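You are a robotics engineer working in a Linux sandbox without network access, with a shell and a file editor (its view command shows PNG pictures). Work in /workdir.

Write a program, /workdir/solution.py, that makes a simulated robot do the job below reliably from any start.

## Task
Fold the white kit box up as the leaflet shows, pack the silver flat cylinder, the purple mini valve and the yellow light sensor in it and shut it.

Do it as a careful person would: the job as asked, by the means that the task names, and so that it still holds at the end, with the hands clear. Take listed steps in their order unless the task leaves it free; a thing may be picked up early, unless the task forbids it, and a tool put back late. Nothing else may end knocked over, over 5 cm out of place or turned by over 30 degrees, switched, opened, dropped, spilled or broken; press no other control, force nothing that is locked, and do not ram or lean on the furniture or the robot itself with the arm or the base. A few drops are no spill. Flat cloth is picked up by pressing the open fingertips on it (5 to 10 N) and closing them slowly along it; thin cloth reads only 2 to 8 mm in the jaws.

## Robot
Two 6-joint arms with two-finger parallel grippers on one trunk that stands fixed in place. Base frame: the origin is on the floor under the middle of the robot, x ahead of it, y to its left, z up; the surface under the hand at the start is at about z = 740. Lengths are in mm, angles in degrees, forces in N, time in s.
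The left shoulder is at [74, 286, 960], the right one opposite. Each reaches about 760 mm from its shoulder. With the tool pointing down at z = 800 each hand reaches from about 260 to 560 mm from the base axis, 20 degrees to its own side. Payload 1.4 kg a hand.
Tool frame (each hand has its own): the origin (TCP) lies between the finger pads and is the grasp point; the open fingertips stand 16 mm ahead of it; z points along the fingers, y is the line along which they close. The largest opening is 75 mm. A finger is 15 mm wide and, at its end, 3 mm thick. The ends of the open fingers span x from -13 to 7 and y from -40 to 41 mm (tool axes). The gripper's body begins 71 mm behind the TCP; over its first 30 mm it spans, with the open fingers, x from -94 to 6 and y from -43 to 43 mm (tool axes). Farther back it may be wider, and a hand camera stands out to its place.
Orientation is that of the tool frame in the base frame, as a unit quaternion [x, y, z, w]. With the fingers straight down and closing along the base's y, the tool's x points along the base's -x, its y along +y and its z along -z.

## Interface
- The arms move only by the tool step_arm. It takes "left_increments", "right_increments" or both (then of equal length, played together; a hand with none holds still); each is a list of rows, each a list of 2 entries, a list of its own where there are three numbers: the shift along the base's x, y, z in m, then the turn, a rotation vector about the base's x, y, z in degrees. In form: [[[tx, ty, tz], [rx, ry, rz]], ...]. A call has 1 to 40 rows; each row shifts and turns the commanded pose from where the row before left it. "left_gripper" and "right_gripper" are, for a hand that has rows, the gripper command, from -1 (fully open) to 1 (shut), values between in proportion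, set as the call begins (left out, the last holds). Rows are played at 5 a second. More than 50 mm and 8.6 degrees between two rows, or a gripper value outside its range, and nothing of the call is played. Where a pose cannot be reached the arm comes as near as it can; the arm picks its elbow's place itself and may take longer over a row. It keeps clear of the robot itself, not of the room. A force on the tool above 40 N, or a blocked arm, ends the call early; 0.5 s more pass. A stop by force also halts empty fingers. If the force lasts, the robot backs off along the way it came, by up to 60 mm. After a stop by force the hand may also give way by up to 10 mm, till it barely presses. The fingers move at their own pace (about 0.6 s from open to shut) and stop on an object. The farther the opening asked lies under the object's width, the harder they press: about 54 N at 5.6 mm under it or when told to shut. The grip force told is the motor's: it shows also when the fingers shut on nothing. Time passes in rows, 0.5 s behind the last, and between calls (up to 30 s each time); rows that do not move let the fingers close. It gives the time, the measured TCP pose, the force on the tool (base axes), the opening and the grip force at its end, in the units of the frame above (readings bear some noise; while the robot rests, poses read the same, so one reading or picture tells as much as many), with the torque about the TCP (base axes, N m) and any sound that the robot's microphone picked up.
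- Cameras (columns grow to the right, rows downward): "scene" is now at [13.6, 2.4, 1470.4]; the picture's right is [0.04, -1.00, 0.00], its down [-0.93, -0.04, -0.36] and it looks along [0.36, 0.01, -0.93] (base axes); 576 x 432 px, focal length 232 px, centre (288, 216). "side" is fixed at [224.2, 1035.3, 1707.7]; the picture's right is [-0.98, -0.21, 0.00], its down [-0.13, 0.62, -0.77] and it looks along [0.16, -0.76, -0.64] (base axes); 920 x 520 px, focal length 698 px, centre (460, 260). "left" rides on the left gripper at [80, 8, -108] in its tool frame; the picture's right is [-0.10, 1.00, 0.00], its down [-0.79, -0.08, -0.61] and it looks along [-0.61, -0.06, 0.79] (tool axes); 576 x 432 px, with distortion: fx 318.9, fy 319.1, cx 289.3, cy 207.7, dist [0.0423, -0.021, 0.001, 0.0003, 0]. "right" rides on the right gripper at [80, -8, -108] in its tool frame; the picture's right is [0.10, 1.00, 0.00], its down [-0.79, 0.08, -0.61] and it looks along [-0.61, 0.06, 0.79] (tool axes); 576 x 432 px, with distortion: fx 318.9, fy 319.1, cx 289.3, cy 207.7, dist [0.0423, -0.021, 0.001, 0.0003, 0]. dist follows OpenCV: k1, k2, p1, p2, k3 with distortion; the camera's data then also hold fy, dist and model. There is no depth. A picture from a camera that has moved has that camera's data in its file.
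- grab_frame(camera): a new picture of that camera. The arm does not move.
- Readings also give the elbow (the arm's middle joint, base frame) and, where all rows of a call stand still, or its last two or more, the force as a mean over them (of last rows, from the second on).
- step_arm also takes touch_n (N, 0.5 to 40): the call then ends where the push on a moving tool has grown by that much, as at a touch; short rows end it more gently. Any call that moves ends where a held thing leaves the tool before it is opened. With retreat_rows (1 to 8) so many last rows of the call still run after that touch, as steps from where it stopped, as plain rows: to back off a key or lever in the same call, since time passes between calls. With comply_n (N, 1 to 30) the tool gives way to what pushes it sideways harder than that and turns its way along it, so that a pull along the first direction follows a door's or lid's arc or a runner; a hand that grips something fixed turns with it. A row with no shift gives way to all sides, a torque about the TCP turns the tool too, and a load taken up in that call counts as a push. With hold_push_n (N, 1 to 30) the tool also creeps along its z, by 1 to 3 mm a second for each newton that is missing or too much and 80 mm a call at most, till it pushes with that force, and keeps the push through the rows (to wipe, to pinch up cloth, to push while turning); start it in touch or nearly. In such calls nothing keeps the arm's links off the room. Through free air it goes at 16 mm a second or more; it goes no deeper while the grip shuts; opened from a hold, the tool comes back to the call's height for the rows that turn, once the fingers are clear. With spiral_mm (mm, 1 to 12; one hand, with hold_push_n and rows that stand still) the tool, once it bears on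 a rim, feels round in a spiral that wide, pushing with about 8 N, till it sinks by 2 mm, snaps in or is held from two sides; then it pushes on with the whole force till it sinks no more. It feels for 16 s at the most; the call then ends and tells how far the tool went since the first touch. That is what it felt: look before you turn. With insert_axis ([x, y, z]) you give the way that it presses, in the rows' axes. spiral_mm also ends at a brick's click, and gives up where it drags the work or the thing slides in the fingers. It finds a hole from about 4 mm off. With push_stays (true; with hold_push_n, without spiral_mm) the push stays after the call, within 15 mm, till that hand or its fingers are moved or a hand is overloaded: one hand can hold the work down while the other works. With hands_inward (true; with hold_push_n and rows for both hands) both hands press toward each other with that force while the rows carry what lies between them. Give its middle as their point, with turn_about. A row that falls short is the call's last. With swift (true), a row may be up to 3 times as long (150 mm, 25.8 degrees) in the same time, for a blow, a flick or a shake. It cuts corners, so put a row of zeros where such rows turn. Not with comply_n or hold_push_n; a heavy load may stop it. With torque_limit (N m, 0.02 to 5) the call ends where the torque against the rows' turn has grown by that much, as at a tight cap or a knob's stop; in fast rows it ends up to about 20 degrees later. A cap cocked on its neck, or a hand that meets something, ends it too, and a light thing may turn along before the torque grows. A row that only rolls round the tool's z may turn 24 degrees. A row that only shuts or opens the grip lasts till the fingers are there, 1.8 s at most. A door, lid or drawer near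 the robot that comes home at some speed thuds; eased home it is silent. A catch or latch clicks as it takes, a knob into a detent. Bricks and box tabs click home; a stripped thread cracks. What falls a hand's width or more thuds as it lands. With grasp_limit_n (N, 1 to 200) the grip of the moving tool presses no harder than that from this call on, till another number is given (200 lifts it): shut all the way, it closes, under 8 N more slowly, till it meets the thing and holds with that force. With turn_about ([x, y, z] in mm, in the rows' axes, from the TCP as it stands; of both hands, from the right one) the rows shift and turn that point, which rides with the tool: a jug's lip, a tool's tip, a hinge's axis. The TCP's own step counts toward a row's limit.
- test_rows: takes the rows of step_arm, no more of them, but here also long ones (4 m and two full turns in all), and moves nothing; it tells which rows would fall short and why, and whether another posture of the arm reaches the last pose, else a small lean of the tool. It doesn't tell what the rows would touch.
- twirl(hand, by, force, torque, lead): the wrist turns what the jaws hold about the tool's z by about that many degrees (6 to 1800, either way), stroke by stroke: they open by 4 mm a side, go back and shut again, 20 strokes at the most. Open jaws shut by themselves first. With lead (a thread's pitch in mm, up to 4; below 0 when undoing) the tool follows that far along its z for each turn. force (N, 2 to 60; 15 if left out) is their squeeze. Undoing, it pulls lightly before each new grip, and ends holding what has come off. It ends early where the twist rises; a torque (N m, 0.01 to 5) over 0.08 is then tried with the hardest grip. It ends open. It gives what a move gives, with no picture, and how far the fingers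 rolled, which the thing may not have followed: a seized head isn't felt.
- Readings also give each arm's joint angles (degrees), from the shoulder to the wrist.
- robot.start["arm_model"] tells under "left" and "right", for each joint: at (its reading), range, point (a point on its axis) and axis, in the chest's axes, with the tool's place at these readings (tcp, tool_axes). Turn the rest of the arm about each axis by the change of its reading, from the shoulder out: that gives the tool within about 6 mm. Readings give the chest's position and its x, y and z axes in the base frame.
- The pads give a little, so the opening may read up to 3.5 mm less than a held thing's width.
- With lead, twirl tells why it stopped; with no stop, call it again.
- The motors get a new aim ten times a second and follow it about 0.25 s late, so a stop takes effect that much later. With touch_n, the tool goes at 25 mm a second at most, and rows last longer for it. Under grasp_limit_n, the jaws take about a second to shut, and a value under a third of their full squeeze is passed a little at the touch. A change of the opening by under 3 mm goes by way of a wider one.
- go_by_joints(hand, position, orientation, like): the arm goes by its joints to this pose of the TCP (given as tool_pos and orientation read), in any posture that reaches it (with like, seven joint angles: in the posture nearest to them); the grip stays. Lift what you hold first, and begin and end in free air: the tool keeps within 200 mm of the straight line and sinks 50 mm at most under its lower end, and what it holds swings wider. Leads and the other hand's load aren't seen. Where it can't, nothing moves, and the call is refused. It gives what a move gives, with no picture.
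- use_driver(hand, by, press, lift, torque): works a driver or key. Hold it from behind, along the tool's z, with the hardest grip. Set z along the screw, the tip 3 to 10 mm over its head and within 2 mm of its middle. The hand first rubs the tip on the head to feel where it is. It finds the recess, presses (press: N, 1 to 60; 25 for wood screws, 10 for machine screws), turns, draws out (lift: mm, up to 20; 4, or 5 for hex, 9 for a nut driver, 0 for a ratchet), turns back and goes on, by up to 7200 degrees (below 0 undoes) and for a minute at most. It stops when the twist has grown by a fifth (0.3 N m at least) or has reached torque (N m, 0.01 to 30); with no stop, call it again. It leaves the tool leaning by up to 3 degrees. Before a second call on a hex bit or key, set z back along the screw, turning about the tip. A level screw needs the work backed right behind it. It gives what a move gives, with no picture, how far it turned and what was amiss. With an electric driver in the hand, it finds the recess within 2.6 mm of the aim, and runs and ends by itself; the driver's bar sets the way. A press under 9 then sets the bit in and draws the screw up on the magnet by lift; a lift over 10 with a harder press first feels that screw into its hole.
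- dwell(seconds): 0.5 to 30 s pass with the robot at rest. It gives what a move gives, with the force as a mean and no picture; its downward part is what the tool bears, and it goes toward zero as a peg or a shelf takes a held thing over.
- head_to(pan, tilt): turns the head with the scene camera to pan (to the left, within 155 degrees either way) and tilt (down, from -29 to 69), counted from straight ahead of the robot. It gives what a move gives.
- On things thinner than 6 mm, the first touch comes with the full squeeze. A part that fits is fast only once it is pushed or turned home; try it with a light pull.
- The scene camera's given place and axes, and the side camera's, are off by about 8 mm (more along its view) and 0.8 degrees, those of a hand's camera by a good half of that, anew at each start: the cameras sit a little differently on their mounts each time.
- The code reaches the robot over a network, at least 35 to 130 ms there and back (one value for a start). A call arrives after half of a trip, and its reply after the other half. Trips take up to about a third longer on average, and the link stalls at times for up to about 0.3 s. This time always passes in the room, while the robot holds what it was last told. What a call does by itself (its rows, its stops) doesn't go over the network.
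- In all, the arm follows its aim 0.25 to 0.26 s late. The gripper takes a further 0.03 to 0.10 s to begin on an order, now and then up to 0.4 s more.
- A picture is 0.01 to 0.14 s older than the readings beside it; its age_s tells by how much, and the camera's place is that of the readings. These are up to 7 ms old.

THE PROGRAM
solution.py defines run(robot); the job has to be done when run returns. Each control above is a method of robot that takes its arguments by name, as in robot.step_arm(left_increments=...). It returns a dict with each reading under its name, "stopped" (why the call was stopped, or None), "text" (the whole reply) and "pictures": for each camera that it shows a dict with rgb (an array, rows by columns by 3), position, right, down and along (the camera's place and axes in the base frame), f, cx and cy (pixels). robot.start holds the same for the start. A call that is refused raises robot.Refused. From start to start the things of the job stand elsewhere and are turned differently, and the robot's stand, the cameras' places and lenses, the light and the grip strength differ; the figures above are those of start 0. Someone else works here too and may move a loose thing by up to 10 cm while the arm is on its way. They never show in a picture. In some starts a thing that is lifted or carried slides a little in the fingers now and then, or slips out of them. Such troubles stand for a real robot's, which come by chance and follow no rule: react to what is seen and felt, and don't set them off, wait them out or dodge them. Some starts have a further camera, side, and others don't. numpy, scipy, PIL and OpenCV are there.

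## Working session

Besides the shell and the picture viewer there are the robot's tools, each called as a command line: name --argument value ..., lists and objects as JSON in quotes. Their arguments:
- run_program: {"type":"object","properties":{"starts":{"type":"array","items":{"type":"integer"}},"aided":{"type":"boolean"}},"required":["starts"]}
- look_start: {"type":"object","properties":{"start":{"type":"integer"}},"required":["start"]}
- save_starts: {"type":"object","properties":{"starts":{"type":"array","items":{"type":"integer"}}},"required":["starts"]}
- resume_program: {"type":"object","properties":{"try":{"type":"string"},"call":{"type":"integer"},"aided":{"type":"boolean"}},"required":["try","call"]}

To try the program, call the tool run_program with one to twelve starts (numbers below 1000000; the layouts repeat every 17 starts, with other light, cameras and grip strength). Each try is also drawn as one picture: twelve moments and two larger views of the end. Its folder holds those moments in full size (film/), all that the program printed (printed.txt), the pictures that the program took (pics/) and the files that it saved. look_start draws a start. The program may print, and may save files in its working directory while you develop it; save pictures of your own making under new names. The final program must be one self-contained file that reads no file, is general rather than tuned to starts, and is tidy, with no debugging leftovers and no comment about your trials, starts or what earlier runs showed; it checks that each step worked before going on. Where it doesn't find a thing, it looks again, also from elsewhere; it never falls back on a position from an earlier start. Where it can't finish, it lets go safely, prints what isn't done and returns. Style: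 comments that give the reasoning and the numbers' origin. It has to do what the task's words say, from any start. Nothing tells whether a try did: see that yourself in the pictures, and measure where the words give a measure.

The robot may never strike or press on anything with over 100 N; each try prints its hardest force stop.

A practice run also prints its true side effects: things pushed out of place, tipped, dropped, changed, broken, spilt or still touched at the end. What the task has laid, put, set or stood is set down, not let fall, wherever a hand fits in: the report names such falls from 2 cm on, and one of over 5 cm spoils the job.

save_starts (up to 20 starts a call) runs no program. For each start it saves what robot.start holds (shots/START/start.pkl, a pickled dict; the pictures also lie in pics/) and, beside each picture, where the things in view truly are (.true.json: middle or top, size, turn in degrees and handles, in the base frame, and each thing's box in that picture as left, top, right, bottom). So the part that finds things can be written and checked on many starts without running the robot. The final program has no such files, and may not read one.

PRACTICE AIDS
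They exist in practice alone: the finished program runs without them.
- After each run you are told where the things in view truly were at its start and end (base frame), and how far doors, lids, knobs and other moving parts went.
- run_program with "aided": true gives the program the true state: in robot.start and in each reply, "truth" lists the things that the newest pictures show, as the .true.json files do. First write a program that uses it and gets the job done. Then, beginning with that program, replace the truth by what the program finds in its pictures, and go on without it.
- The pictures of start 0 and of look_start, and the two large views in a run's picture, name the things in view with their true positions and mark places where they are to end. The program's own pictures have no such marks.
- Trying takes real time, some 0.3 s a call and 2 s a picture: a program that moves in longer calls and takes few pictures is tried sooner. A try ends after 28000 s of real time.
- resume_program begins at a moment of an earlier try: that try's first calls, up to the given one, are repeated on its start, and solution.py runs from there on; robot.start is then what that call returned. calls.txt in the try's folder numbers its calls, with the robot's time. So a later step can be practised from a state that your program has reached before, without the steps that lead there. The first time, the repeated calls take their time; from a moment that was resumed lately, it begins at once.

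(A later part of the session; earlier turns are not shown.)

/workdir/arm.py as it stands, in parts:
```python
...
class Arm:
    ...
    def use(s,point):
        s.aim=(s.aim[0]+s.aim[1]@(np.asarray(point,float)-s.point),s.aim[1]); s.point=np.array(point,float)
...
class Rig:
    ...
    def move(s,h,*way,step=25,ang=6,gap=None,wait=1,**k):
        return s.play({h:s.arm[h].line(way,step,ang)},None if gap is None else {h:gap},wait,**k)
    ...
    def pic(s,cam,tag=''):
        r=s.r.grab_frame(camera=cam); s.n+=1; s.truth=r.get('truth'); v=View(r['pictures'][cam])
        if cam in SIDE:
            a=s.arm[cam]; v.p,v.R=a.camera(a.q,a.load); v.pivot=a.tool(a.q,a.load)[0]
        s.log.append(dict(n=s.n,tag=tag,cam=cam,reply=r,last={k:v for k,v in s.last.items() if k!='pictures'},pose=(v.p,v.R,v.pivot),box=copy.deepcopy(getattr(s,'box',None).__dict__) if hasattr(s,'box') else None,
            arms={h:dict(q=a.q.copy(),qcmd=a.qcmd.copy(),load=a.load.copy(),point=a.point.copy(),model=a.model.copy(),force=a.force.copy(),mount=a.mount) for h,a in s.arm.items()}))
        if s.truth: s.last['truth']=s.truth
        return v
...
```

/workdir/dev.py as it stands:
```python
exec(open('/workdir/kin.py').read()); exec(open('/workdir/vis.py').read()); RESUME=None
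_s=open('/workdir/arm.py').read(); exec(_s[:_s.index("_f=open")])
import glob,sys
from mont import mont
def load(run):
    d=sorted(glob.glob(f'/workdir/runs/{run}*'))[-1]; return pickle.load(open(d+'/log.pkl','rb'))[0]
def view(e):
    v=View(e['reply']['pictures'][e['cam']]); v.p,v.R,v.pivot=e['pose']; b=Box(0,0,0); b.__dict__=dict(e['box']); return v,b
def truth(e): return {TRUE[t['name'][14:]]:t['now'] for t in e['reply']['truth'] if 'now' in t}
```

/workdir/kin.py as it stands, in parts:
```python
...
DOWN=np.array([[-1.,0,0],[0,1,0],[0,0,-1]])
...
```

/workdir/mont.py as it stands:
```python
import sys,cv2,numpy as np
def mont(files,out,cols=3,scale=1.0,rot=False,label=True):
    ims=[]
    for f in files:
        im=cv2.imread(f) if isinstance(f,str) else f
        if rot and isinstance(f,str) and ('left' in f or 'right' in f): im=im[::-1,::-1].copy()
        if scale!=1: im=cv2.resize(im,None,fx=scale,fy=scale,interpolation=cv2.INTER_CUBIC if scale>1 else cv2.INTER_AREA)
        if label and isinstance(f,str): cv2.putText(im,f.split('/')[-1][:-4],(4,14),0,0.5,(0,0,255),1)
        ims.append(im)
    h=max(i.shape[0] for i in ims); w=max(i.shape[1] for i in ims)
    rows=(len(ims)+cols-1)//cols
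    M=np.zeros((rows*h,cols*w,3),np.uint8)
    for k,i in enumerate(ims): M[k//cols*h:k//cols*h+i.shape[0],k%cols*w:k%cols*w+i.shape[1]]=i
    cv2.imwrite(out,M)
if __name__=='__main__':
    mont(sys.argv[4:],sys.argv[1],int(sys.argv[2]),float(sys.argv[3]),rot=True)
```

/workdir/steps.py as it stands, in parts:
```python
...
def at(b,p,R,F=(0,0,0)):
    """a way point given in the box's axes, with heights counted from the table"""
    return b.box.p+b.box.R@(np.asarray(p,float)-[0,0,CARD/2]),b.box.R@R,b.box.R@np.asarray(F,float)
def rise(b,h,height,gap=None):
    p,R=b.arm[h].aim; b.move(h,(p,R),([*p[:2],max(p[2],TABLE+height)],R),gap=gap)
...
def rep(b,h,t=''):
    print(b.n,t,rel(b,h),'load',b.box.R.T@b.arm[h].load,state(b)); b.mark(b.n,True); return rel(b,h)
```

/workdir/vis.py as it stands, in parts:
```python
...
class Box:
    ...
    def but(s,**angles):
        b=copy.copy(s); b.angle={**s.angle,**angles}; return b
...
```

```bash
cd /workdir && cat vis.py common.py
```

```text
from scipy.ndimage import map_coordinates,label
from scipy.optimize import least_squares
import copy
TABLE=740.; CARD=3.
def _both(pts): return pts+[(-u,v) for u,v in pts[::-1]]
def _panels():
    P={'base':(None,_both([(91.5,-81.5),(91.5,81.5)]),(0,0),(0,1)),
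       'back':('base',_both([(92,81.5),(92,129.5)]),(0,81.5),(0,1)),
       'lid':('back',_both([(87.8,129.5),(87.8,282.6)]),(0,129.5),(0,1)),
       'flap':('lid',_both([(82.7,282.6),(71,322)]),(0,282.6),(0,1)),
       'front':('base',_both([(92.3,-129.5),(92.3,-81.5)]),(0,-81.5),(0,-1)),
       'top':('front',_both([(88,-136.4),(88,-129.5)]),(0,-129.5),(0,-1)),
       'inner':('top',_both([(28,-184.5),(28,-187.5),(62,-187.5),(62,-184.5),(86,-184.5),(88,-136.4)]),(0,-136.4),(0,-1))}
    for s,k in((1,'+'),(-1,'-')):
        m=lambda pts:[(s*u,v) for u,v in pts][::s]
        P['side'+k]=('base',m([(91.5,-78.3),(140,-78.3),(140,78.3),(91.5,78.3)]),(91.5*s,0),(s,0))
        P['fear'+k]=('side'+k,m([(95,-140.5),(128,-140.5),(138,-120.5),(138,-78.3),(95,-78.3)]),(0,-78.3),(0,-1))
        P['bear'+k]=('side'+k,m([(95,78.3),(138,78.3),(138,112),(128,132.4),(95,132.4)]),(0,78.3),(0,1))
        P['wing'+k]=('lid',m([(87,134.5),(96.4,136.6),(107,145),(118,160),(127.6,178.7),(127.6,259.7),(87,275.8)]),(87*s,0),(s,0))
    return P
PANELS=_panels(); NAMES=list(PANELS)
def _edges(step=4.):
    """points along each panel's rim: place, outward normal, panel, and the panel beyond a crease (-1 at a cut)"""
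    loops=[(n,PANELS[n][1]) for n in NAMES]+[('base',[(u,-74.9),(u+36,-74.9),(u+36,-79.4),(u,-79.4)]) for u in(27,-63)]
    out=[]
    for n,loop in loops:
        loop=np.array(loop,float)
        for a,b in zip(loop,np.roll(loop,-1,0)):
            L=np.linalg.norm(b-a); normal=np.array([b[1]-a[1],a[0]-b[0]])/L
            for t in np.linspace(2.5/L,1-2.5/L,max(2,int(L/step))) if L>6 else []:
                x=a+t*(b-a); near=[i for i,m in enumerate(NAMES) if m!=n and cv2.pointPolygonTest(np.float32(PANELS[m][1]),tuple(x+1.2*normal),False)>0]
                out.append((*x,*normal,NAMES.index(n),near[0] if near else -1))
    return np.array(out)
_E=_edges(); _E=np.vstack([np.c_[_E,np.full(len(_E),s)] for s in(1,-1)])
E_FACE=_E[:,6]; E_AT=np.c_[_E[:,:2],E_FACE*CARD/2]; E_OUT=np.c_[_E[:,2:4],0*E_FACE]; E_PANEL=_E[:,4].astype(int); E_NEXT=_E[:,5].astype(int)
HULLS=[]
for _n in NAMES:
    _h=cv2.convexHull(np.float32(PANELS[_n][1]))[:,0]; _d=np.roll(_h,-1,0)-_h; _m=np.c_[_d[:,1],-_d[:,0]]/np.linalg.norm(_d,axis=1)[:,None]
    HULLS.append((_m,(_m*_h).sum(1)))
class Box:
    def __init__(s,x,y,yaw):
        s.p=np.array([x,y,TABLE+CARD/2]); s.R=RZ(yaw); s.angle=dict.fromkeys(NAMES,0.)
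    @property
    def yaw(s): return np.degrees(np.arctan2(s.R[1,0],s.R[0,0]))
    def but(s,**angles):
        b=copy.copy(s); b.angle={**s.angle,**angles}; return b
    def frames(s):
        F={None:(s.R,s.p)}
        for n,(parent,_,(u,v),(du,dv)) in PANELS.items():
            R,p=F[parent]; a=np.radians(s.angle[n]); K=np.array([[0,0,-du],[0,0,-dv],[du,dv,0.]])
            Q=R@(np.eye(3)+np.sin(a)*K+(1-np.cos(a))*K@K); F[n]=(Q,p+(R-Q)@[u,v,0])
        return np.array([F[n][0] for n in NAMES]),np.array([F[n][1] for n in NAMES])
    def on(s,name,uvw):
        R,p=s.frames(); i=NAMES.index(name); return p[i]+R[i]@np.asarray(uvw,float)
    def points(s,idx):
        R,p=s.frames(); k=E_PANEL[idx]; return np.einsum('nij,nj->ni',R[k],E_AT[idx])+p[k]
    def moved(s,d,pivot,hinges=()):
        b=s.but(**{n:s.angle[n]+a for n,a in zip(hinges,d[6:])}); Q=RV(d[3:6]); b.p=pivot+Q@(s.p-pivot)+d[:3]; b.R=Q@s.R; return b
class View:
    def __init__(s,pic):
        s.p=np.array(pic['position'],float)
        u,_,vt=np.linalg.svd(np.array([pic['right'],pic['down'],pic['along']],float).T); s.R=u@vt
        s.f=np.array([pic['f'],pic.get('fy',pic['f'])],float); s.c=np.array([pic['cx'],pic['cy']],float)
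        s.dist=np.array(pic.get('dist',np.zeros(5)),float); s.rgb=pic['rgb']
        f=cv2.GaussianBlur(s.rgb.astype(np.float32),(0,0),.7); s.white=f[...,2]-.45*f[...,0]; s.light=f.max(2); s.pivot=s.p
    def project(s,P):
        X=(np.asarray(P,float)-s.p)@s.R
        z=np.maximum(X[...,2],1e-3); x=X[...,0]/z; y=X[...,1]/z; r=np.minimum(x*x+y*y,2.5)
        k1,k2,p1,p2,k3=s.dist; g=1+r*(k1+r*(k2+r*k3))
        return np.stack([x*g+2*p1*x*y+p2*(r+2*x*x),y*g+p1*(r+2*y*y)+2*p2*x*y],-1)*s.f+s.c
    def inside(s,x,rim=3): return ((x>rim)&(x<np.array(s.rgb.shape[1::-1])-1-rim)).all(-1)
    def rim(s,box):
        """the rim points that this camera should see: their numbers, pixels and outward normals"""
        R,p=box.frames(); k=E_PANEL; P=np.einsum('nij,nj->ni',R[k],E_AT)+p[k]; ray=s.p-P; ray/=np.linalg.norm(ray,axis=1)[:,None]
        facing=(R[k,:,2]*ray).sum(1)*E_FACE; beyond=(R[E_NEXT,:,2]*ray).sum(1)*E_FACE
        x=s.project(P); idx=np.nonzero((facing>.12)&((E_NEXT<0)|(beyond<0))&s.inside(x)&((P-s.p)@s.R[:,2]>40))[0]
        free=np.ones(len(idx),bool)
        for i,(normals,offsets) in enumerate(HULLS):
            a=(s.p-p[i])@R[i]; b=(P[idx]-p[i])@R[i]; crosses=(b[:,2]*a[2]<0)&(k[idx]!=i)
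            hit=b[:,:2]+(a[:2]-b[:,:2])*(b[:,2]/np.where(crosses,b[:,2]-a[2],1))[:,None]
            free&=~(crosses&((hit@normals.T-offsets).max(1)<1))
        idx=idx[free]; out=np.einsum('nij,nj->ni',R[k[idx]],E_OUT[idx]); x=x[idx]
        t=s.project(P[idx]+np.cross(R[k[idx],:,2],out))-x; n=np.c_[t[:,1],-t[:,0]]/(np.linalg.norm(t,axis=1)[:,None]+1e-9)
        return idx,x,n*np.sign(((s.project(P[idx]+out)-x)*n).sum(1))[:,None]
    def match(s,box,reach):
        idx,x,n=s.rim(box); k=np.arange(-reach-1,reach+1.01,.5); X=x[:,None]+k[None,:,None]*n[:,None]
        w=map_coordinates(s.white,[X[...,1],X[...,0]],order=1,cval=np.nan); g=np.nan_to_num(w[:,:-4]-w[:,4:]); k=k[2:-2]
        if reach>4: g[cv2.erode(map_coordinates(s.light,[X[...,1],X[...,0]],order=1),np.ones((1,9)))[:,2:-2]<60]*=.3
        j=np.clip((np.minimum(g,45+g/10)*(1-.3*(k/reach)**2)).argmax(1),1,len(k)-2); i=np.arange(len(x))
        a,b,c=g[i,j-1],g[i,j],g[i,j+1]; off=k[j]+.5*np.clip(.5*(a-c)/np.minimum(a-2*b+c,-1e-6),-1,1); ok=b>14
        return idx[ok],(x+off[:,None]*n)[ok],n[ok],len(idx)
    def fit(s,box,reaches,sigma,hinges=()):
        """sigma: how far shift (mm), turn and hinges (degrees) are expected to be off"""
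        d=np.zeros(6+len(hinges)); prior=np.diag(1/np.asarray(sigma,float)**2); H=prior; r=np.zeros(0); total=0
        for reach in reaches:
            idx,y,n,total=s.match(box.moved(d,s.pivot,hinges),reach)
            if len(idx)<8: break
            f=lambda d:((s.project(box.moved(d,s.pivot,hinges).points(idx))-y)*n).sum(1)
            r=f(d); J=np.array([(f(d+e*.05)-r)/.05 for e in np.eye(len(d))]).T; scale=max(.5,reach/5); step=np.zeros(len(d))
            for _ in range(6):
                w=1/(scale**2+(r+J@step)**2)/4; H=J.T@(w[:,None]*J)+prior; step=-np.linalg.solve(H,J.T@(w*r)+prior@d)
            d=d+step; r=r+J@step
        b=box.moved(d,s.pivot,hinges); b.cov=np.linalg.inv(H); b.hits=int((abs(r)<1).sum()); b.total=total
        return b
    def draw(s,box):
        im=cv2.resize(s.rgb[...,::-1],None,fx=2,fy=2,interpolation=cv2.INTER_CUBIC)
        for x in s.rim(box)[1]: cv2.circle(im,tuple(np.round((x*2+.5)*4).astype(int).tolist()),5,(0,0,255),-1,cv2.LINE_AA,2)
        return im
def calib(b):
    b.rough=np.array(boxpose(b))+[5,-5,1]; b.box=Box(*b.rough)
    L,Rr=b.arm['left'],b.arm['right']
    park={h:([250,420*SIDE[h],960],tool(30*SIDE[h])) for h in SIDE}
    b.play({h:b.arm[h].swing(*park[h]) for h in SIDE})
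    for h in ('right','left'):
        s=SIDE[h]; c=b.box.p+[0,70,0]
        for (u,v,z),R in [((-40,150,190),tool(-s*40,5)),((60,160,110),tool(-s*90,20)),((-110,150,100),tool(-s*90,20)),((-60,230,80),RX(-s*45)@DOWN),((60,200,70),RX(-s*35)@DOWN),((-60,60,90),RX(-s*20)@DOWN),((0,40,110),tool(-s*45,25,s*60)),((-40,170,70),tool(-s*30,-5))]:
            p=c+[u,s*v,z]
            if margin(h,p-R@[0,0,16],R)<4: print('skip',u,v,z); continue
            b.swing(h,p,R); b.say(h); b.sight(h)
        print(h,b.arm[h].model,b.chi,b.box.p,b.box.yaw)
        b.swing(h,*park[h])
    b.mark('calib')
```

```bash
cd /workdir && cat steps.py e.py e_ears.py
```

```text
PARK={h:([250,420*SIDE[h],960],tool(30*SIDE[h])) for h in SIDE}
def rel(b,h): return b.box.R.T@(b.arm[h].tip()[0]-b.box.p)+[0,0,1.5]
def at(b,p,R,F=(0,0,0)):
    """a way point given in the box's axes, with heights counted from the table"""
    return b.box.p+b.box.R@(np.asarray(p,float)-[0,0,CARD/2]),b.box.R@R,b.box.R@np.asarray(F,float)
def rise(b,h,height,gap=None):
    p,R=b.arm[h].aim; b.move(h,(p,R),([*p[:2],max(p[2],TABLE+height)],R),gap=gap)
def hold(b,h,u,v,R,force=25,clear=70):
    b.arm[h].use([2,0,TIP]); b.swing(h,*at(b,[u,v,clear+20],R)[:2],gap=0)
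    b.move(h,at(b,[u,v,14],R)); b.move(h,at(b,[u,v,2],R),at(b,[u,v,3],R,[0,0,-force]),step=4); rep(b,h,'held')
def polar(a): t=np.radians(a); return np.array([np.cos(t),0,np.sin(t)]),np.array([-np.sin(t),0,np.cos(t)])
def edge_pad(b,s,gap,lean,tilt=20):
    R=RY(s*lean)@tool(90,tilt); b.arm['right'].use([4,s*np.sign(R[0,1])*gap/2,TIP+1]); return R
def crease_side(b,s,top=40):
    """creases the side opposite to s"""
    h='right'; M=np.array([s,1,1]); V=-20; G=56; lean=8 if s>0 else 6; name='side'+'+-'[s<0]; a0=b.box.angle[name]
    hold(b,'left',-s*116,V+25,tool(-90 if s>0 else -70,30),20); R=edge_pad(b,s,G,lean); O=np.zeros(3)
    to=lambda p,F=(0,0,0):at(b,M*p+O,R,M*F)
    b.swing(h,*to([150,V,85])[:2],gap=G); b.look(h,tag='crease'); b.move(h,to([150,V,22])); b.settle(h); rep(b,h,'over')
    down=np.array([0,0,-1.*(a0<6)]); b.move(h,to([148,V,2]+3*down),to([148,V,2]+2*down,4*down),step=5); rep(b,h,'down')
    b.move(h,to([139,V,2]+2*down,[-3,0,0]+3*down),to([139,V,2]+2*down,[-6,0,0]+2*down),step=4); O[:]=(rep(b,h,'push')-M*[140,V,0])*[1,1,0]
    def arc(a,f,g): e,n=polar(a); return to([-91.5,V,0]+231.5*e,-f*e+g*n)
    b.move(h,arc(2,6,.4),arc(5,6,1),step=5); rep(b,h,'a5')
    b.move(h,*[arc(a,6,1.5) for a in np.linspace(10,top,5)],step=12); rep(b,h,'top')
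    b.move(h,*[arc(a,4,0) for a in np.linspace(top-8,10,4)],arc(7,2,0),step=20); O[:]=0
    b.move(h,to([152,V,25]),to([150,V,85]),to([120,V-110,110])); rep(b,h,'off'); rise(b,'left',80)
    b.box=b.box.but(**{'side'+'+-'[s>0]:13.})
def fold_side(b,s):
    h='right'; M=np.array([s,1,1]); V=-45; G=56; name='side'+'+-'[s<0]; lean=8 if s>0 else 6; R=edge_pad(b,s,G,lean)
    to=lambda p,F=(0,0,0),lean=lean:at(b,M*p,RY(s*lean)@tool(90,20),M*F)
    b.swing(h,*to([149,V,85])[:2],gap=G); b.look(h,[name],tag='side'); b.move(h,to([149,V,22])); b.settle(h); rep(b,h,'over')
    b.move(h,to([148,V,1]),step=5); b.move(h,to([138,V,1],[-1,0,0]),to([138,V,2],[-5,0,0]),step=4); rep(b,h,'push')
    def edge(a,f,g): e,n=polar(a); return to([91.5,V,1.5-8]+48.5*e-1.5*n,-f*e+g*n)
    def arc(a,r,g,lean=lean): e,n=polar(a); return to([91.5,V,1.5]+r*e-1.5*n,g*n,lean)
    for tag,way in (('a45',[edge(20,4,2),edge(32,3,4),edge(45,2,4.5)]),('a90',[edge(60,1,4.5),edge(75,0,4.5),edge(90,0,4.2)]),
                    ('a145',[arc(110,39,4),arc(130,38,4.5,12),arc(145,38,9,15)])):
        b.move(h,*way,step=6); b.box=b.box.but(**{name:int(tag[1:])}); rep(b,h,tag)
    b.dwell(20); rep(b,h,'held')
    b.move(h,arc(120,42,2,12),arc(95,42,0),arc(70,46,0),step=10); b.box=b.box.but(**{name:87,'fear'+name[-1]:-12,'bear'+name[-1]:-12}); rep(b,h,'back')
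    rise(b,h,85)
def fold_ear(b,h,s,peak=150):
    t=SIDE[h]; name=('fear' if t<0 else 'bear')+'+-'[s<0]; side='side'+name[-1]; b.arm[h].use([0,0,TIP]); Z=35; r=42 if s>0 else 36
    e0=b.box.angle[name]; M=np.array([s,t,1])
    def to(e,z=Z,turn=None):
        d=lambda e:M*[-np.sin(np.radians(e)),np.cos(np.radians(e)),0]
        wide=-s*d(e if turn is None else turn); hinge=M*[91.5+40*np.cos(np.radians(b.box.angle[side])),78.3,z]
        return at(b,hinge+r*d(e),tool(np.degrees(np.arctan2(wide[1],wide[0])),(z-Z)/5*(s>0)))
    def fits(e): p,R,_=to(e0,95,e); return margin(h,p-R@[0,0,TIP],R)>10
    e1=next(e for e in np.arange(e0,60,3) if fits(e))
    b.swing(h,*to(e0,95,e1)[:2],gap=36); b.look(h,[name,side],tag=name); e0=b.box.angle[name]; b.move(h,to(e0,62,e1)); b.settle(h); b.move(h,to(e0,Z,e1),step=10); rep(b,h,f'astride {e1:.0f}')
    b.move(h,to(e1),gap=0,wait=7,grasp_limit_n=20); rep(b,h,f'pinch {b.arm[h].gap}')
    b.move(h,*[to(e) for e in np.linspace(e1,90,8)[1:]],ang=7); b.box=b.box.but(**{name:90}); rep(b,h,'e90')
    b.move(h,*[to(e) for e in np.linspace(90,peak,6)[1:]],ang=7); b.box=b.box.but(**{name:peak}); rep(b,h,'peak')
    b.dwell(6)
    b.move(h,*[to(e) for e in np.linspace(peak,85,6)[1:]],ang=7); b.box=b.box.but(**{name:85}); rep(b,h,'back')
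    b.move(h,to(85),gap=25,wait=3); b.move(h,to(85,60),to(85,100)); rep(b,h,'up')
def front_pose(angles,r=48.1):
    """(v, z) of the point r along the inner wall, and the wall's direction"""
    w=np.radians(np.cumsum(angles)); d=np.c_[0*w,-np.cos(w),np.sin(w)]
    return np.array([0,-81.5,1.5])+[48,6.9,r]@d,d[2],np.array([0,d[2,2],-d[2,1]])
def lift_front(b):
    h='right'; G=20; U=np.array([-10,0,0]); b.arm[h].use([1,-G/2,TIP]); O=np.zeros(3)
    to=lambda p,F=(0,0,0),lean=45:at(b,U+O+p,RX(lean)@DOWN,F)
    b.swing(h,*to([0,-195,90])[:2],gap=G); b.look(h,tag='front'); b.move(h,to([0,-195,22])); b.settle(h); rep(b,h,'over')
    b.move(h,to([0,-194,1]),to([0,-194,2],[0,0,-4]),step=5); rep(b,h,'down')
    b.move(h,to([0,-184,2],[0,3,-3]),to([0,-184,2],[0,8,-2]),step=4); O[:]=(rep(b,h,'push')-U-[0,-184.5,0])*[1,1,0]
    def arc(w,f,g): p,d,n=front_pose([w,0,0]); return to(p,-f*d+g*n)
    b.move(h,arc(4,8,.5),arc(10,8,1.5),step=5); rep(b,h,'w10')
    b.move(h,arc(20,8,2),arc(30,7,2),arc(45,6,2),step=8); rep(b,h,'w45')
    b.move(h,arc(35,3,1),arc(22,1,0),step=10); O[:]=0; b.move(h,to([0,-195,35])); b.box=b.box.but(front=14); rep(b,h,'off')
def raise_front(b):
    h='right'; G=20; U=np.array([-10,0,0]); b.arm[h].use([1,-G/2,TIP])
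    def edge(w,lean,g,off=0):
        p,d,n=front_pose(w); R=RX(lean)@DOWN; return at(b,U+p-1.5*n+R@[0,-off,11],R,g*n)
    def face(w,lean,g):
        p,d,n=front_pose(w,37); return at(b,U+p-1.5*n,RX(lean)@DOWN,g*n)
    w0=b.box.angle['front']; b.move(h,edge([w0,0,0],40,0,8),step=8); rep(b,h,'under')
    b.move(h,edge([w0,0,0],40,0),edge([30,6,6],32,2),edge([45,7,7],25,2),edge([60,7,7],18,2),step=8); b.box=b.box.but(front=60); rep(b,h,'w60')
    b.move(h,edge([75,7,7],10,2),face([90,7,7],10,2.2),step=8); b.box=b.box.but(front=90); rep(b,h,'w90')
    b.move(h,face([90,20,14],10,3.5),face([90,35,25],10,4),face([90,50,40],10,4.5),step=6); b.box=b.box.but(top=50,inner=40); rep(b,h,'t90')
    b.dwell(5); rep(b,h,'held')
    b.move(h,face([90,35,25],10,2),face([80,25,20],10,1),face([60,20,15],10,0),face([40,15,10],10,0),step=12); b.box=b.box.but(front=52,top=24,inner=18); rep(b,h,'back')
    rise(b,h,115)
def roll_front(b):
    h='right'; G=55; U=np.array([-10,0,0]); b.arm[h].use([1,G/2,TIP]); w0=[b.box.angle[k] for k in('front','top','inner')]
    def face(w,lean,g,off=0,up=0):
        p,d,n=front_pose(w,37); return at(b,U+p-(1.5+off+5*abs(n[1]))*n+[0,0,up],RX(lean)@DOWN,g*n)
    b.move(h,face(w0,10,0,12,35),gap=G); b.move(h,face(w0,10,0,10)); rep(b,h,'behind')
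    b.move(h,face(w0,10,0),face([72,30,22],10,1),face([90,36,28],8,2),step=8); b.box=b.box.but(front=90); rep(b,h,'w90')
    b.move(h,face([90,45,35],4,3.5),face([90,55,45],0,4.5),step=6); b.box=b.box.but(top=55,inner=45); rep(b,h,'level')
    for g,z in ((46,38),(36,25),(22,17),(0,15)):
        b.arm[h].use([1,-max(g,10)/2,TIP]); b.move(h,at(b,U+[0,-83,z],DOWN,[0,3,-4 if g>30 else 0]),gap=g,step=4,wait=3,grasp_limit_n=30); b.box=b.box.but(top=90,inner=60); rep(b,h,f'g{g} {b.arm[h].gap}')
    b.box=b.box.but(top=90,inner=90); b.move(h,at(b,U+[0,-83,15],DOWN),gap=30,wait=3); rep(b,h,'open'); rise(b,h,100); rep(b,h,'up')
def rep(b,h,t=''):
    print(b.n,t,rel(b,h),'load',b.box.R.T@b.arm[h].load,state(b)); b.mark(b.n,True); return rel(b,h)
def main(b):
    rise(b,'left',100); b.swing('left',*at(b,[0,200,130],tool(-30,10))[:2]); b.pic('side')
    hold(b,'right',-30,-108,RX(25)@DOWN,15)
    for s in(1,-1): fold_ear(b,'left',s)
    rise(b,'right',100); b.swing('right',*at(b,[0,-190,130],RX(30)@DOWN)[:2]); b.pic('side')
    hold(b,'left',0,62,tool(-90,34))
    lift_front(b); raise_front(b); b.pic('side'); roll_front(b); b.pic('side'); b.pic('right')
def main(b):
    b.pic('side'); rise(b,'right',95); b.swing('right',*at(b,[-60,-170,120],tool(30,10))[:2]); rise(b,'left',80)
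    hold(b,'left',-30,105,RX(-25)@DOWN,15)
    for s in(-1,1): fold_ear(b,'right',s)
    rise(b,'left',100); b.swing('left',*at(b,[0,200,130],tool(-30,10))[:2]); b.pic('side')
    hold(b,'right',-30,-108,RX(25)@DOWN,15)
    for s in(1,-1): fold_ear(b,'left',s)
    rise(b,'right',100); b.swing('right',*at(b,[0,-190,130],RX(30)@DOWN)[:2]); b.pic('side')
    hold(b,'left',0,62,tool(-90,34))
    lift_front(b); raise_front(b); b.pic('side'); roll_front(b); b.pic('side'); b.pic('right')
```

```bash
cd /workdir && ./lg 037 | tail -30; ls runs/037*; ls runs/037*/pics | tail; cat crop.py dry.py; ls start0/pics
```

```text
155 astride 33 [-103 115 33] F[0 0 0] 
156 pinch 2 [-72 107 34] F[0 0 0] bear-=33 side-=89
157 e90 [-56 78 33] F[0 0 0] bear-=89
158 peak [-74 46 33] F[-1 0 -1] box [369, -82, 741] 2.0 bear-=150 side-=88
160 back [-55 80 33] F[0 0 0] box [369, -81, 741] 2.0 bear-=86 side-=89
162 up [-58 82 97] F[0 0 2] side-=88
168 held [-2 64 3] F[0 0 -25] box [369, -82, 741] 2.0 
170 right look 95 322 d [-5.4 -0.4 -1.7] [-0.1 -0.1 -0.1] 
174 over [-9 -195 21] F[1 -1 2] 
175 down [-7 -195 2] F[0 0 -3] 
176 push [-7 -183 3] F[0 7 0] 
177 w10 [-7 -181 21] F[0 8 0] front=5 inner=5 top=5
178 w45 [-8 -152 72] F[0 5 -1] front=33 inner=12 top=13
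180 off [-9 -194 34] F[0 0 0] front=12 inner=1
181 under [-13 -179 9] F[0 0 0] 
182 w60 [-12 -115 84] F[1 0 4] fear+=86 fear-=87 front=63 inner=6 side+=86 top=8
183 w90 [-12 -73 91] F[0 2 -1] fear+=90 fear-=90 front=90 inner=7
184 t90 [-12 -39 50] F[0 0 -3] fear+=95 inner=13 side+=88 side-=89 top=81
185 held [-11 -40 50] F[0 0 -7] inner=10 top=84
186 back [-11 -139 70] F[0 0 -5] fear+=88 fear-=89 front=42 side+=87 side-=88 top=43
190 behind [-12 -126 82] F[0 0 0] top=44
191 w90 [-11 -47 71] F[0 1 -2] fear+=89 front=87 inner=4 top=64
192 level [-12 -39 45] F[0 -1 -4] fear+=91 fear-=90 front=89 inner=9 side+=89 side-=89 top=92
193 g46 46 [-11 -83 39] F[0 3 -6] fear+=93 fear-=93 front=91 inner=10 side+=90 side-=90 top=96
194 g36 36 [-11 -84 32] F[0 4 -9] inner=24 top=98
195 g22 22 [-11 -84 31] F[0 4 -12] fear+=92 fear-=92 inner=47
196 g0 17 [-11 -81 30] F[0 3 -15] fear+=91 fear-=91 front=90 inner=60 top=97
197 open [-9 -74 22] F[0 -2 -4] fear+=90 fear-=90 front=88 inner=49 top=95
198 up [-11 -84 99] F[0 0 1] fear+=88 fear-=89 front=52 inner=29 side+=87 side-=88 top=57

calls.txt
ck_139.pkl
ck_143.pkl
ck_144.pkl
ck_145.pkl
ck_146.pkl
ck_148.pkl
ck_150.pkl
ck_155.pkl
ck_156.pkl
ck_157.pkl
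ck_158.pkl
ck_160.pkl
ck_162.pkl
ck_168.pkl
ck_174.pkl
ck_175.pkl
ck_176.pkl
ck_177.pkl
ck_178.pkl
ck_180.pkl
ck_181.pkl
ck_182.pkl
ck_183.pkl
ck_184.pkl
ck_185.pkl
ck_186.pkl
ck_190.pkl
ck_191.pkl
ck_192.pkl
ck_193.pkl
ck_194.pkl
ck_195.pkl
ck_196.pkl
ck_197.pkl
ck_198.pkl
film
film.png
log.pkl
log.txt
pics
printed.txt
solution.py
209_side.json
209_side.png
214_right.json
214_right.png
234_side.json
234_side.png
246_side.json
246_side.png
247_right.json
247_right.png
"""crop.py [first [count]]: side pictures cropped round the box, hand pictures turned upright"""
from dev import *
d=sorted(glob.glob('runs/*'))[-1]; L=pickle.load(open(d+'/log.pkl','rb'))[0]
cams=sys.argv[1].split(',') if len(sys.argv)>1 else ['side']; L=[e for e in L if e['cam'] in cams]
a=int(sys.argv[2]) if len(sys.argv)>2 else 0; n=int(sys.argv[3]) if len(sys.argv)>3 else 6; ims=[]
for e in L[a:][:n]:
    v,b=view(e); im=v.rgb[...,::-1]
    if e['cam'] in('side','scene'):
        x=v.project(b.p+[0,0,40]); k=3.2 if e['cam']=='side' else 4; im=cv2.warpAffine(im.copy(),np.float32([[k,0,320-k*x[0]],[0,k,240-k*x[1]]]),(640,480),flags=cv2.INTER_CUBIC)
    else: im=cv2.resize(im[::-1,::-1],(640,480))
    cv2.putText(im,f"{e['n']} {e['cam']} {e['tag']}",(4,16),0,.6,(0,0,255),1); ims.append(im)
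print(len(L)); mont(ims,'v/a.png',min(3,len(ims)))
"""dry run of solution.py's main on a perfect robot: reach margins and clearances per call"""
import sys,base64,io
src=open('/workdir/solution.py').read().replace("_f=open('log.txt','w')","_f=open('/tmp/drylog.txt','w')"); exec(src); exec(open('/workdir/meet.py').read()); CAP=np.load('/workdir/v/caps.npy')
import builtins; say=builtins.print
def cloud(gap):
    P=[];K=[]
    for z in np.arange(16,-70,-3.):
        x0=np.interp(-z,[-16,1,22,39,49,54],[-5,-20,-40,-60,-80,-105]); t=np.interp(-z,[-16,0,20,38,54],[3,8,15,22,30])
        for s in(1,-1):
            for x in np.linspace(x0,6.5,max(3,int((6.5-x0)/4))):
                for y in(0,t): P.append((x,s*(gap/2+y),z)); K.append('tip' if z>-6 else 'finger')
    for x in np.linspace(-94,6,26):
        for y in np.linspace(-43,43,22):
            for z in(-71,-101): P.append((x,y,z)); K.append('body')
    for z in np.arange(-101,-190,-6):
        for a in np.arange(0,6.3,.3): P.append((-44+32*np.cos(a),32*np.sin(a),z)); K.append('motor')
    for x in np.arange(-10,70,4): P.append((x,0,-120)); K.append('camera')
    for d in np.array(np.meshgrid(*[np.linspace(-16,16,5)]*3)).reshape(3,-1).T: P.append(d+[86,0,-114]); K.append('camera')
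    return np.array(P,float),np.array(K)
from scipy.spatial import cKDTree
def hits(P,K,box):
    R,p=box.frames(); out=set()
    for i,(n,o) in enumerate(HULLS):
        X=(P-p[i])@R[i]; m=(abs(X[:,2])<3.5)&((X[:,:2]@n.T-o).max(1)<2)&(K!='tip')
        out|={f'{k}/{NAMES[i]}' for k in K[m]}
    return out
class Fake:
    def __init__(s,b): s.b=b; s.gap={h:a.gap for h,a in b.arm.items()}; s.pose={h:a.cmd for h,a in b.arm.items()}; s.reset(); s.t=0
    def reset(s): s.m=dict(joint=99,arms=999,hands=999,plate=999,table=999,far=0); s.hit=set()
    def reply(s):
        r=dict(stopped=None,text='',truth=[],time=s.t)
        for h,a in s.b.arm.items():
            q=a.qdes; p,R,_=fk(h,q); r.update({h+'_tool_pos':p,h+'_orientation':Rot.from_matrix(R).as_quat(),h+'_joint angles':np.insert(q,2,0),h+'_finger_gap':s.gap[h],h+'_ft_force':np.zeros(3),h+'_grasp_force':0})
        return r
    def dwell(s,seconds): s.t+=seconds; return s.reply()
    def step_arm(s,**k):
        for h in SIDE:
            if h+'_gripper' in k: s.gap[h]=(1-k[h+'_gripper'])*37.5
        n=len(k.get('left_increments') or k['right_increments']); s.t+=n*.2+.7
        for i in range(n):
            for h in SIDE:
                if h+'_increments' in k: d,w=k[h+'_increments'][i]; s.pose[h]=(s.pose[h][0]+np.array(d)*1000,RV(w)@s.pose[h][1])
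            s.m['joint']=min(s.m['joint'],*[margin(h,*s.pose[h]) for h in SIDE])
            if s.m['joint']>-99: s.m['arms']=min(s.m['arms'],gaps(*[links(h,ik(h,*s.pose[h])) for h in SIDE],CAP).min())
            for h in SIDE:
                P=cloud(s.gap[h])[0]@s.pose[h][1].T+s.pose[h][0] if i in(0,n//2,n-1) else None
                if P is not None: s.m['plate']=min(s.m['plate'],np.hypot(np.maximum(P[:,0]-160,0),np.maximum(abs(P[:,2]-841)-25,0)).min())
        W={}
        for h,a in s.b.arm.items():
            P,K=cloud(s.gap[h]); p,R=a.tool(a.qdes,a.force); P=P@R.T+p; W[h]=P
            s.m['table']=min(s.m['table'],P[K!='tip',2].min()-740); s.m['far']=max(s.m['far'],(P[:,0]-(P[:,2]-740)*.5).max()); s.hit|={h[0]+':'+x for x in hits(P,K,s.b.box)}
        s.m['hands']=min(s.m['hands'],cKDTree(W['left']).query(W['right'])[0].min())
        return s.reply()
d=pickle.loads(base64.b64decode(RESUME)); b=Rig.__new__(Rig); b.__dict__=d; b.log=[]; b.moves=[]
for h in SIDE: a=Arm.__new__(Arm); a.__dict__=d['arm'][h]; b.arm[h]=a
x=Box(0,0,0); x.__dict__=d['box']; b.box=x
if len(sys.argv)>1: b.box=Box(*map(float,sys.argv[1:4])).but(**b.box.angle)
F=b.r=Fake(b); b.last=F.reply(); b.dry=True
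Rig.look=Rig.pic=Rig.mark=Rig.settle=lambda *a,**k:None
def rep(b,h,t=''):
    if F.m['joint']!=99: say(f'{t:12s}',' '.join(f'{k} {v:3.0f}'+('!' if v<dict(joint=4,arms=15,hands=8,plate=12,table=6,far=0)[k] else ' ') for k,v in F.m.items()),*sorted(F.hit))
    F.reset(); return rel(b,h)
def state(b): return ''
try: main(b)
except AssertionError as e: say('END',e)
say('time',round(F.t))
000_left.json
000_left.png
000_right.json
000_right.png
000_scene.json
000_scene.png
000_side.json
000_side.png
```

View /workdir/start0/pics/000_side.png

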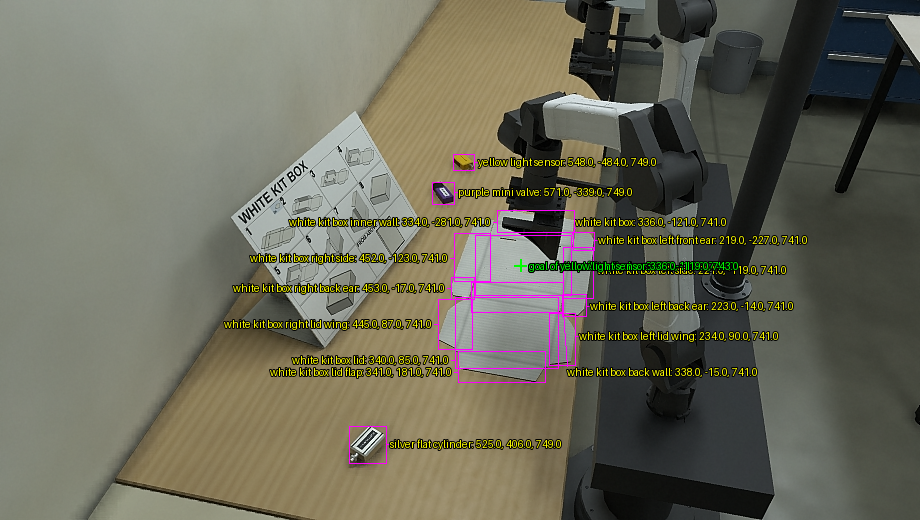

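```bash
cd /workdir && cat > e.py <<'E'
def main(b):
    h='right'; U=np.array([-10,0,0])
    for g,z,f in ((46,34,6),(46,25,7),(35,15,6),(24,10,4),(0,8,1)):
        b.arm[h].use([1,-max(g,10)/2,TIP]); b.move(h,at(b,U+[0,-85,z],DOWN,[0,0,-f]),gap=g,step=4,wait=2 if g else 6,grasp_limit_n=200); rep(b,h,f'g{g} z{z} {b.arm[h].gap}')
    b.box=b.box.but(top=90,inner=90); b.move(h,at(b,U+[0,-88,12],DOWN),gap=30,wait=3); rep(b,h,'open'); rise(b,h,100); rep(b,h,'up'); b.pic('side'); b.pic('right')
E
./mk 037 192
```

```text
runs/037_start9
```

resume_program --try "037_start9" --call 192 --aided true

```text
start 9: the program ran to its end; ended at 503 s after 4 calls; force stops 0; side effects: kit box is still touched; kit box front is still touched; kit box inner is still touched; picture: runs/038_start9/film.png
truly, at the start (base frame, mm): white kit box middle [349.0, -75.0, 741.0], turned 2.0 degrees; silver flat cylinder middle [301.0, 320.0, 749.0], turned -109.0 degrees; white kit box inside top [349.0, -74.0, 743.0], turned 2.0 degrees; purple mini valve middle [376.0, -560.0, 749.0], turned -61.0 degrees; yellow light sensor middle [538.0, -286.0, 749.0], turned 55.0 degrees; white kit box inner wall middle [354.0, -235.0, 741.0], turned to 0.0 degrees (shut 90.0, open 0.0); white kit box left back ear middle [230.0, 26.0, 741.0], turned to 0.0 degrees (shut 90.0, open 0.0); white kit box wall top middle [353.0, -209.0, 741.0], turned to -0.0 degrees (shut 90.0, open 0.0); white kit box front wall middle [352.0, -181.0, 741.0], turned to -0.0 degrees (shut 90.0, open 0.0); white kit box back wall middle [346.0, 30.0, 741.0], turned to -0.0 degrees (shut 90.0, open 0.0); white kit box left lid wing middle [237.0, 131.0, 741.0], turned to 0.0 degrees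 (shut 90.0, open 0.0); white kit box left side middle [233.0, -79.0, 741.0], turned to 0.0 degrees (shut 90.0, open 0.0); white kit box left front ear middle [237.0, -186.0, 741.0], turned to -0.0 degrees (shut 90.0, open 0.0); white kit box lid middle [343.0, 131.0, 741.0], turned to 0.0 degrees (shut 90.0, open 0.0); white kit box right front ear middle [468.0, -179.0, 741.0], turned to -0.0 degrees (shut 90.0, open 0.0); white kit box right back ear middle [461.0, 33.0, 741.0], turned to 0.0 degrees (shut 90.0, open 0.0)
truly, at the end (base frame, mm): white kit box middle [369.0, -82.0, 741.0], turned 2.0 degrees; silver flat cylinder middle [301.0, 320.0, 749.0], turned -109.0 degrees; white kit box inside top [369.0, -80.0, 743.0], turned 2.0 degrees; purple mini valve middle [376.0, -560.0, 749.0], turned -61.0 degrees; yellow light sensor middle [538.0, -286.0, 749.0], turned 55.0 degrees; white kit box inner wall middle [371.0, -145.0, 775.0], turned to 77.4 degrees (shut 90.0, open 0.0); white kit box front wall middle [372.0, -165.0, 766.0], turned to 85.5 degrees (shut 90.0, open 0.0); white kit box wall top middle [372.0, -164.0, 791.0], turned to 64.5 degrees (shut 90.0, open 0.0); white kit box back wall middle [366.0, 24.0, 742.0], turned to 0.2 degrees (shut 90.0, open 0.0); white kit box left front ear middle [309.0, -163.0, 766.0], turned to 89.3 degrees (shut 90.0, open 0.0); white kit box left back ear middle [302.0, -4.0, 766.0], turned to 85.9 degrees (shut 90.0, open 0.0); white kit box right back ear middle [432.0, 6.0, 766.0], turned to 74.3 degrees (shut 90.0, open 0.0); white kit box right front ear middle [434.0, -158.0, 766.0], turned to 89.3 degrees (shut 90.0, open 0.0); white kit box left side middle [277.0, -85.0, 766.0], turned to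 89.1 degrees (shut 90.0, open 0.0); white kit box right side middle [461.0, -79.0, 766.0], turned to 89.1 degrees (shut 90.0, open 0.0); white kit box lid middle [362.0, 124.0, 742.0], turned to -0.3 degrees (shut 90.0, open 0.0)
truly, parts that move: white kit box inner wall turns from 90 (shut) to 0 (open) degrees: 0 at the start, -0.1 to 79.5 on the way, 77.4 at the end; white kit box left back ear turns from 90 (shut) to 0 (open) degrees: 0 at the start, -13.4 to 150.1 on the way, 85.9 at the end; white kit box wall top turns from 90 (shut) to 0 (open) degrees: -0 at the start, -0 to 97.8 on the way, 64.5 at the end; white kit box front wall turns from 90 (shut) to 0 (open) degrees: -0 at the start, -0.1 to 90.5 on the way, 85.5 at the end; white kit box back wall turns from 90 (shut) to 0 (open) degrees: -0 at the start, -0.9 to 0.3 on the way, 0.2 at the end; white kit box left lid wing turns from 90 (shut) to 0 (open) degrees: 0 at the start, 0 to 1.2 on the way, 1 at the end; white kit box left side turns from 90 (shut) to 0 (open) degrees: 0 at the start, 0 to 90.2 on the way, 89.1 at the end; white kit box left front ear turns from 90 (shut) to 0 (open) degrees: -0 at the start, -0 to 90.2 on the way, 89.3 at the end
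```

```bash
cd /workdir && ./lg
```

```text
193 g46 z34 46 [-12 -85 30] F[0 0 -5] box [369, -82, 741] 2.0 bear+=74 bear-=86 fear+=90 fear-=90 front=88 inner=23 side+=90 side-=90 top=98 wing-=1
194 g46 z25 46 [-11 -88 15] F[0 1 -4] fear+=89 fear-=89 front=85 inner=54 side+=88 side-=89 top=73
STOP ['stopped in row 4 (right hand): the held thing left the tool; the commanded pose is now the measured one']
END Stop()
```

```bash
cd /workdir && cat > e.py <<'E'
def main(b):
    h='right'; U=np.array([-10,0,0])
    for g,z,f in ((44,35,5),(30,20,9),(30,8,7),(0,8,1)):
        b.arm[h].use([1,-max(g,10)/2,TIP])
        try: b.move(h,at(b,U+[0,-85,z],DOWN,[0,0,-f]),gap=g,step=4,wait=2 if g else 6,grasp_limit_n=200)
        except Stop: pass
        rep(b,h,f'g{g} z{z} {b.arm[h].gap}')
    b.box=b.box.but(top=90,inner=90); b.move(h,at(b,U+[0,-88,12],DOWN),gap=30,wait=3); rep(b,h,'open'); rise(b,h,100); rep(b,h,'up'); b.pic('side'); b.pic('right')
E
./mk 037 192
```

```text
runs/037_start9
```

resume_program --try "037_start9" --call 192 --aided true

```text
start 9: the program ran to its end; ended at 509 s after 8 calls; force stops 0; side effects: kit box is still touched; picture: runs/039_start9/film.png
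truly, at the start (base frame, mm): white kit box middle [349.0, -75.0, 741.0], turned 2.0 degrees; silver flat cylinder middle [301.0, 320.0, 749.0], turned -109.0 degrees; white kit box inside top [349.0, -74.0, 743.0], turned 2.0 degrees; purple mini valve middle [376.0, -560.0, 749.0], turned -61.0 degrees; yellow light sensor middle [538.0, -286.0, 749.0], turned 55.0 degrees; white kit box inner wall middle [354.0, -235.0, 741.0], turned to 0.0 degrees (shut 90.0, open 0.0); white kit box left back ear middle [230.0, 26.0, 741.0], turned to 0.0 degrees (shut 90.0, open 0.0); white kit box wall top middle [353.0, -209.0, 741.0], turned to -0.0 degrees (shut 90.0, open 0.0); white kit box front wall middle [352.0, -181.0, 741.0], turned to -0.0 degrees (shut 90.0, open 0.0); white kit box back wall middle [346.0, 30.0, 741.0], turned to -0.0 degrees (shut 90.0, open 0.0); white kit box left lid wing middle [237.0, 131.0, 741.0], turned to 0.0 degrees (shut 90.0, open 0.0); white kit box left side middle [233.0, -79.0, 741.0], turned to 0.0 degrees (shut 90.0, open 0.0); white kit box left front ear middle [237.0, -186.0, 741.0], turned to -0.0 degrees (shut 90.0, open 0.0); white kit box lid middle [343.0, 131.0, 741.0], turned to 0.0 degrees (shut 90.0, open 0.0); white kit box right front ear middle [468.0, -179.0, 741.0], turned to -0.0 degrees (shut 90.0, open 0.0); white kit box right back ear middle [461.0, 33.0, 741.0], turned to 0.0 degrees (shut 90.0, open 0.0)
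truly, at the end (base frame, mm): white kit box middle [369.0, -82.0, 741.0], turned 2.0 degrees; silver flat cylinder middle [301.0, 320.0, 749.0], turned -109.0 degrees; white kit box inside top [369.0, -80.0, 743.0], turned 2.0 degrees; purple mini valve middle [376.0, -560.0, 749.0], turned -61.0 degrees; yellow light sensor middle [538.0, -286.0, 749.0], turned 55.0 degrees; white kit box back wall middle [366.0, 24.0, 741.0], turned to 0.3 degrees (shut 90.0, open 0.0); white kit box left back ear middle [302.0, -4.0, 765.0], turned to 85.9 degrees (shut 90.0, open 0.0); white kit box wall top middle [372.0, -160.0, 791.0], turned to 69.7 degrees (shut 90.0, open 0.0); white kit box right back ear middle [432.0, 6.0, 766.0], turned to 74.3 degrees (shut 90.0, open 0.0); white kit box inner wall middle [372.0, -156.0, 768.0], turned to 108.3 degrees (shut 90.0, open 0.0); white kit box front wall middle [372.0, -164.0, 766.0], turned to 89.7 degrees (shut 90.0, open 0.0); white kit box left front ear middle [310.0, -162.0, 766.0], turned to 89.6 degrees (shut 90.0, open 0.0); white kit box left side middle [278.0, -85.0, 766.0], turned to 89.7 degrees (shut 90.0, open 0.0); white kit box right side middle [461.0, -79.0, 766.0], turned to 89.1 degrees (shut 90.0, open 0.0); white kit box right front ear middle [434.0, -158.0, 766.0], turned to 89.6 degrees (shut 90.0, open 0.0); white kit box lid middle [362.0, 124.0, 742.0], turned to -0.3 degrees (shut 90.0, open 0.0)
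truly, parts that move: white kit box inner wall turns from 90 (shut) to 0 (open) degrees: 0 at the start, 0 to 109.7 on the way, 108.3 at the end; white kit box left back ear turns from 90 (shut) to 0 (open) degrees: 0 at the start, 0 to 85.9 on the way, 85.9 at the end; white kit box wall top turns from 90 (shut) to 0 (open) degrees: -0 at the start, -0 to 98 on the way, 69.7 at the end; white kit box front wall turns from 90 (shut) to 0 (open) degrees: -0 at the start, -0 to 90.2 on the way, 89.7 at the end; white kit box back wall turns from 90 (shut) to 0 (open) degrees: -0 at the start, -0 to 0.3 on the way, 0.3 at the end; white kit box left lid wing turns from 90 (shut) to 0 (open) degrees: 0 at the start, 0 to 0 on the way, 0 at the end; white kit box left side turns from 90 (shut) to 0 (open) degrees: 0 at the start, 0 to 90.3 on the way, 89.7 at the end; white kit box left front ear turns from 90 (shut) to 0 (open) degrees: -0 at the start, -0 to 89.8 on the way, 89.6 at the end
```

```bash
cd /workdir && ./lg
```

```text
193 g44 z35 44 [-12 -86 33] F[0 0 -6] box [369, -82, 741] 2.0 bear+=74 bear-=86 fear+=90 fear-=90 front=88 inner=21 side+=90 side-=90 top=98
194 g30 z20 30 [-12 -86 11] F[0 0 -5] front=90 inner=53
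195 g30 z8 30 [-12 -85 3] F[0 0 -6] inner=55
196 g0 z8 8 [-11 -85 4] F[0 0 0] inner=110 side+=89 top=70
197 open [-12 -86 12] F[0 0 0] inner=108
198 up [-11 -87 99] F[0 0 0] 
```

```bash
cd /workdir && cat runs/039*/calls.txt | tail -9 | cut -c1-400; python3 crop.py side,right; cat dev.py
```

```text
192 496.8 s step_arm
193 498.6 s step_arm
194 500.6 s step_arm
195 502.3 s step_arm
196 504.7 s step_arm
197 506.1 s step_arm
198 508.3 s step_arm
199 508.4 s grab_frame
200 508.6 s grab_frame
2
exec(open('/workdir/kin.py').read()); exec(open('/workdir/vis.py').read()); RESUME=None
_s=open('/workdir/arm.py').read(); exec(_s[:_s.index("_f=open")])
import glob,sys
from mont import mont
def load(run):
    d=sorted(glob.glob(f'/workdir/runs/{run}*'))[-1]; return pickle.load(open(d+'/log.pkl','rb'))[0]
def view(e):
    v=View(e['reply']['pictures'][e['cam']]); v.p,v.R,v.pivot=e['pose']; b=Box(0,0,0); b.__dict__=dict(e['box']); return v,b
def truth(e): return {TRUE[t['name'][14:]]:t['now'] for t in e['reply']['truth'] if 'now' in t}
```

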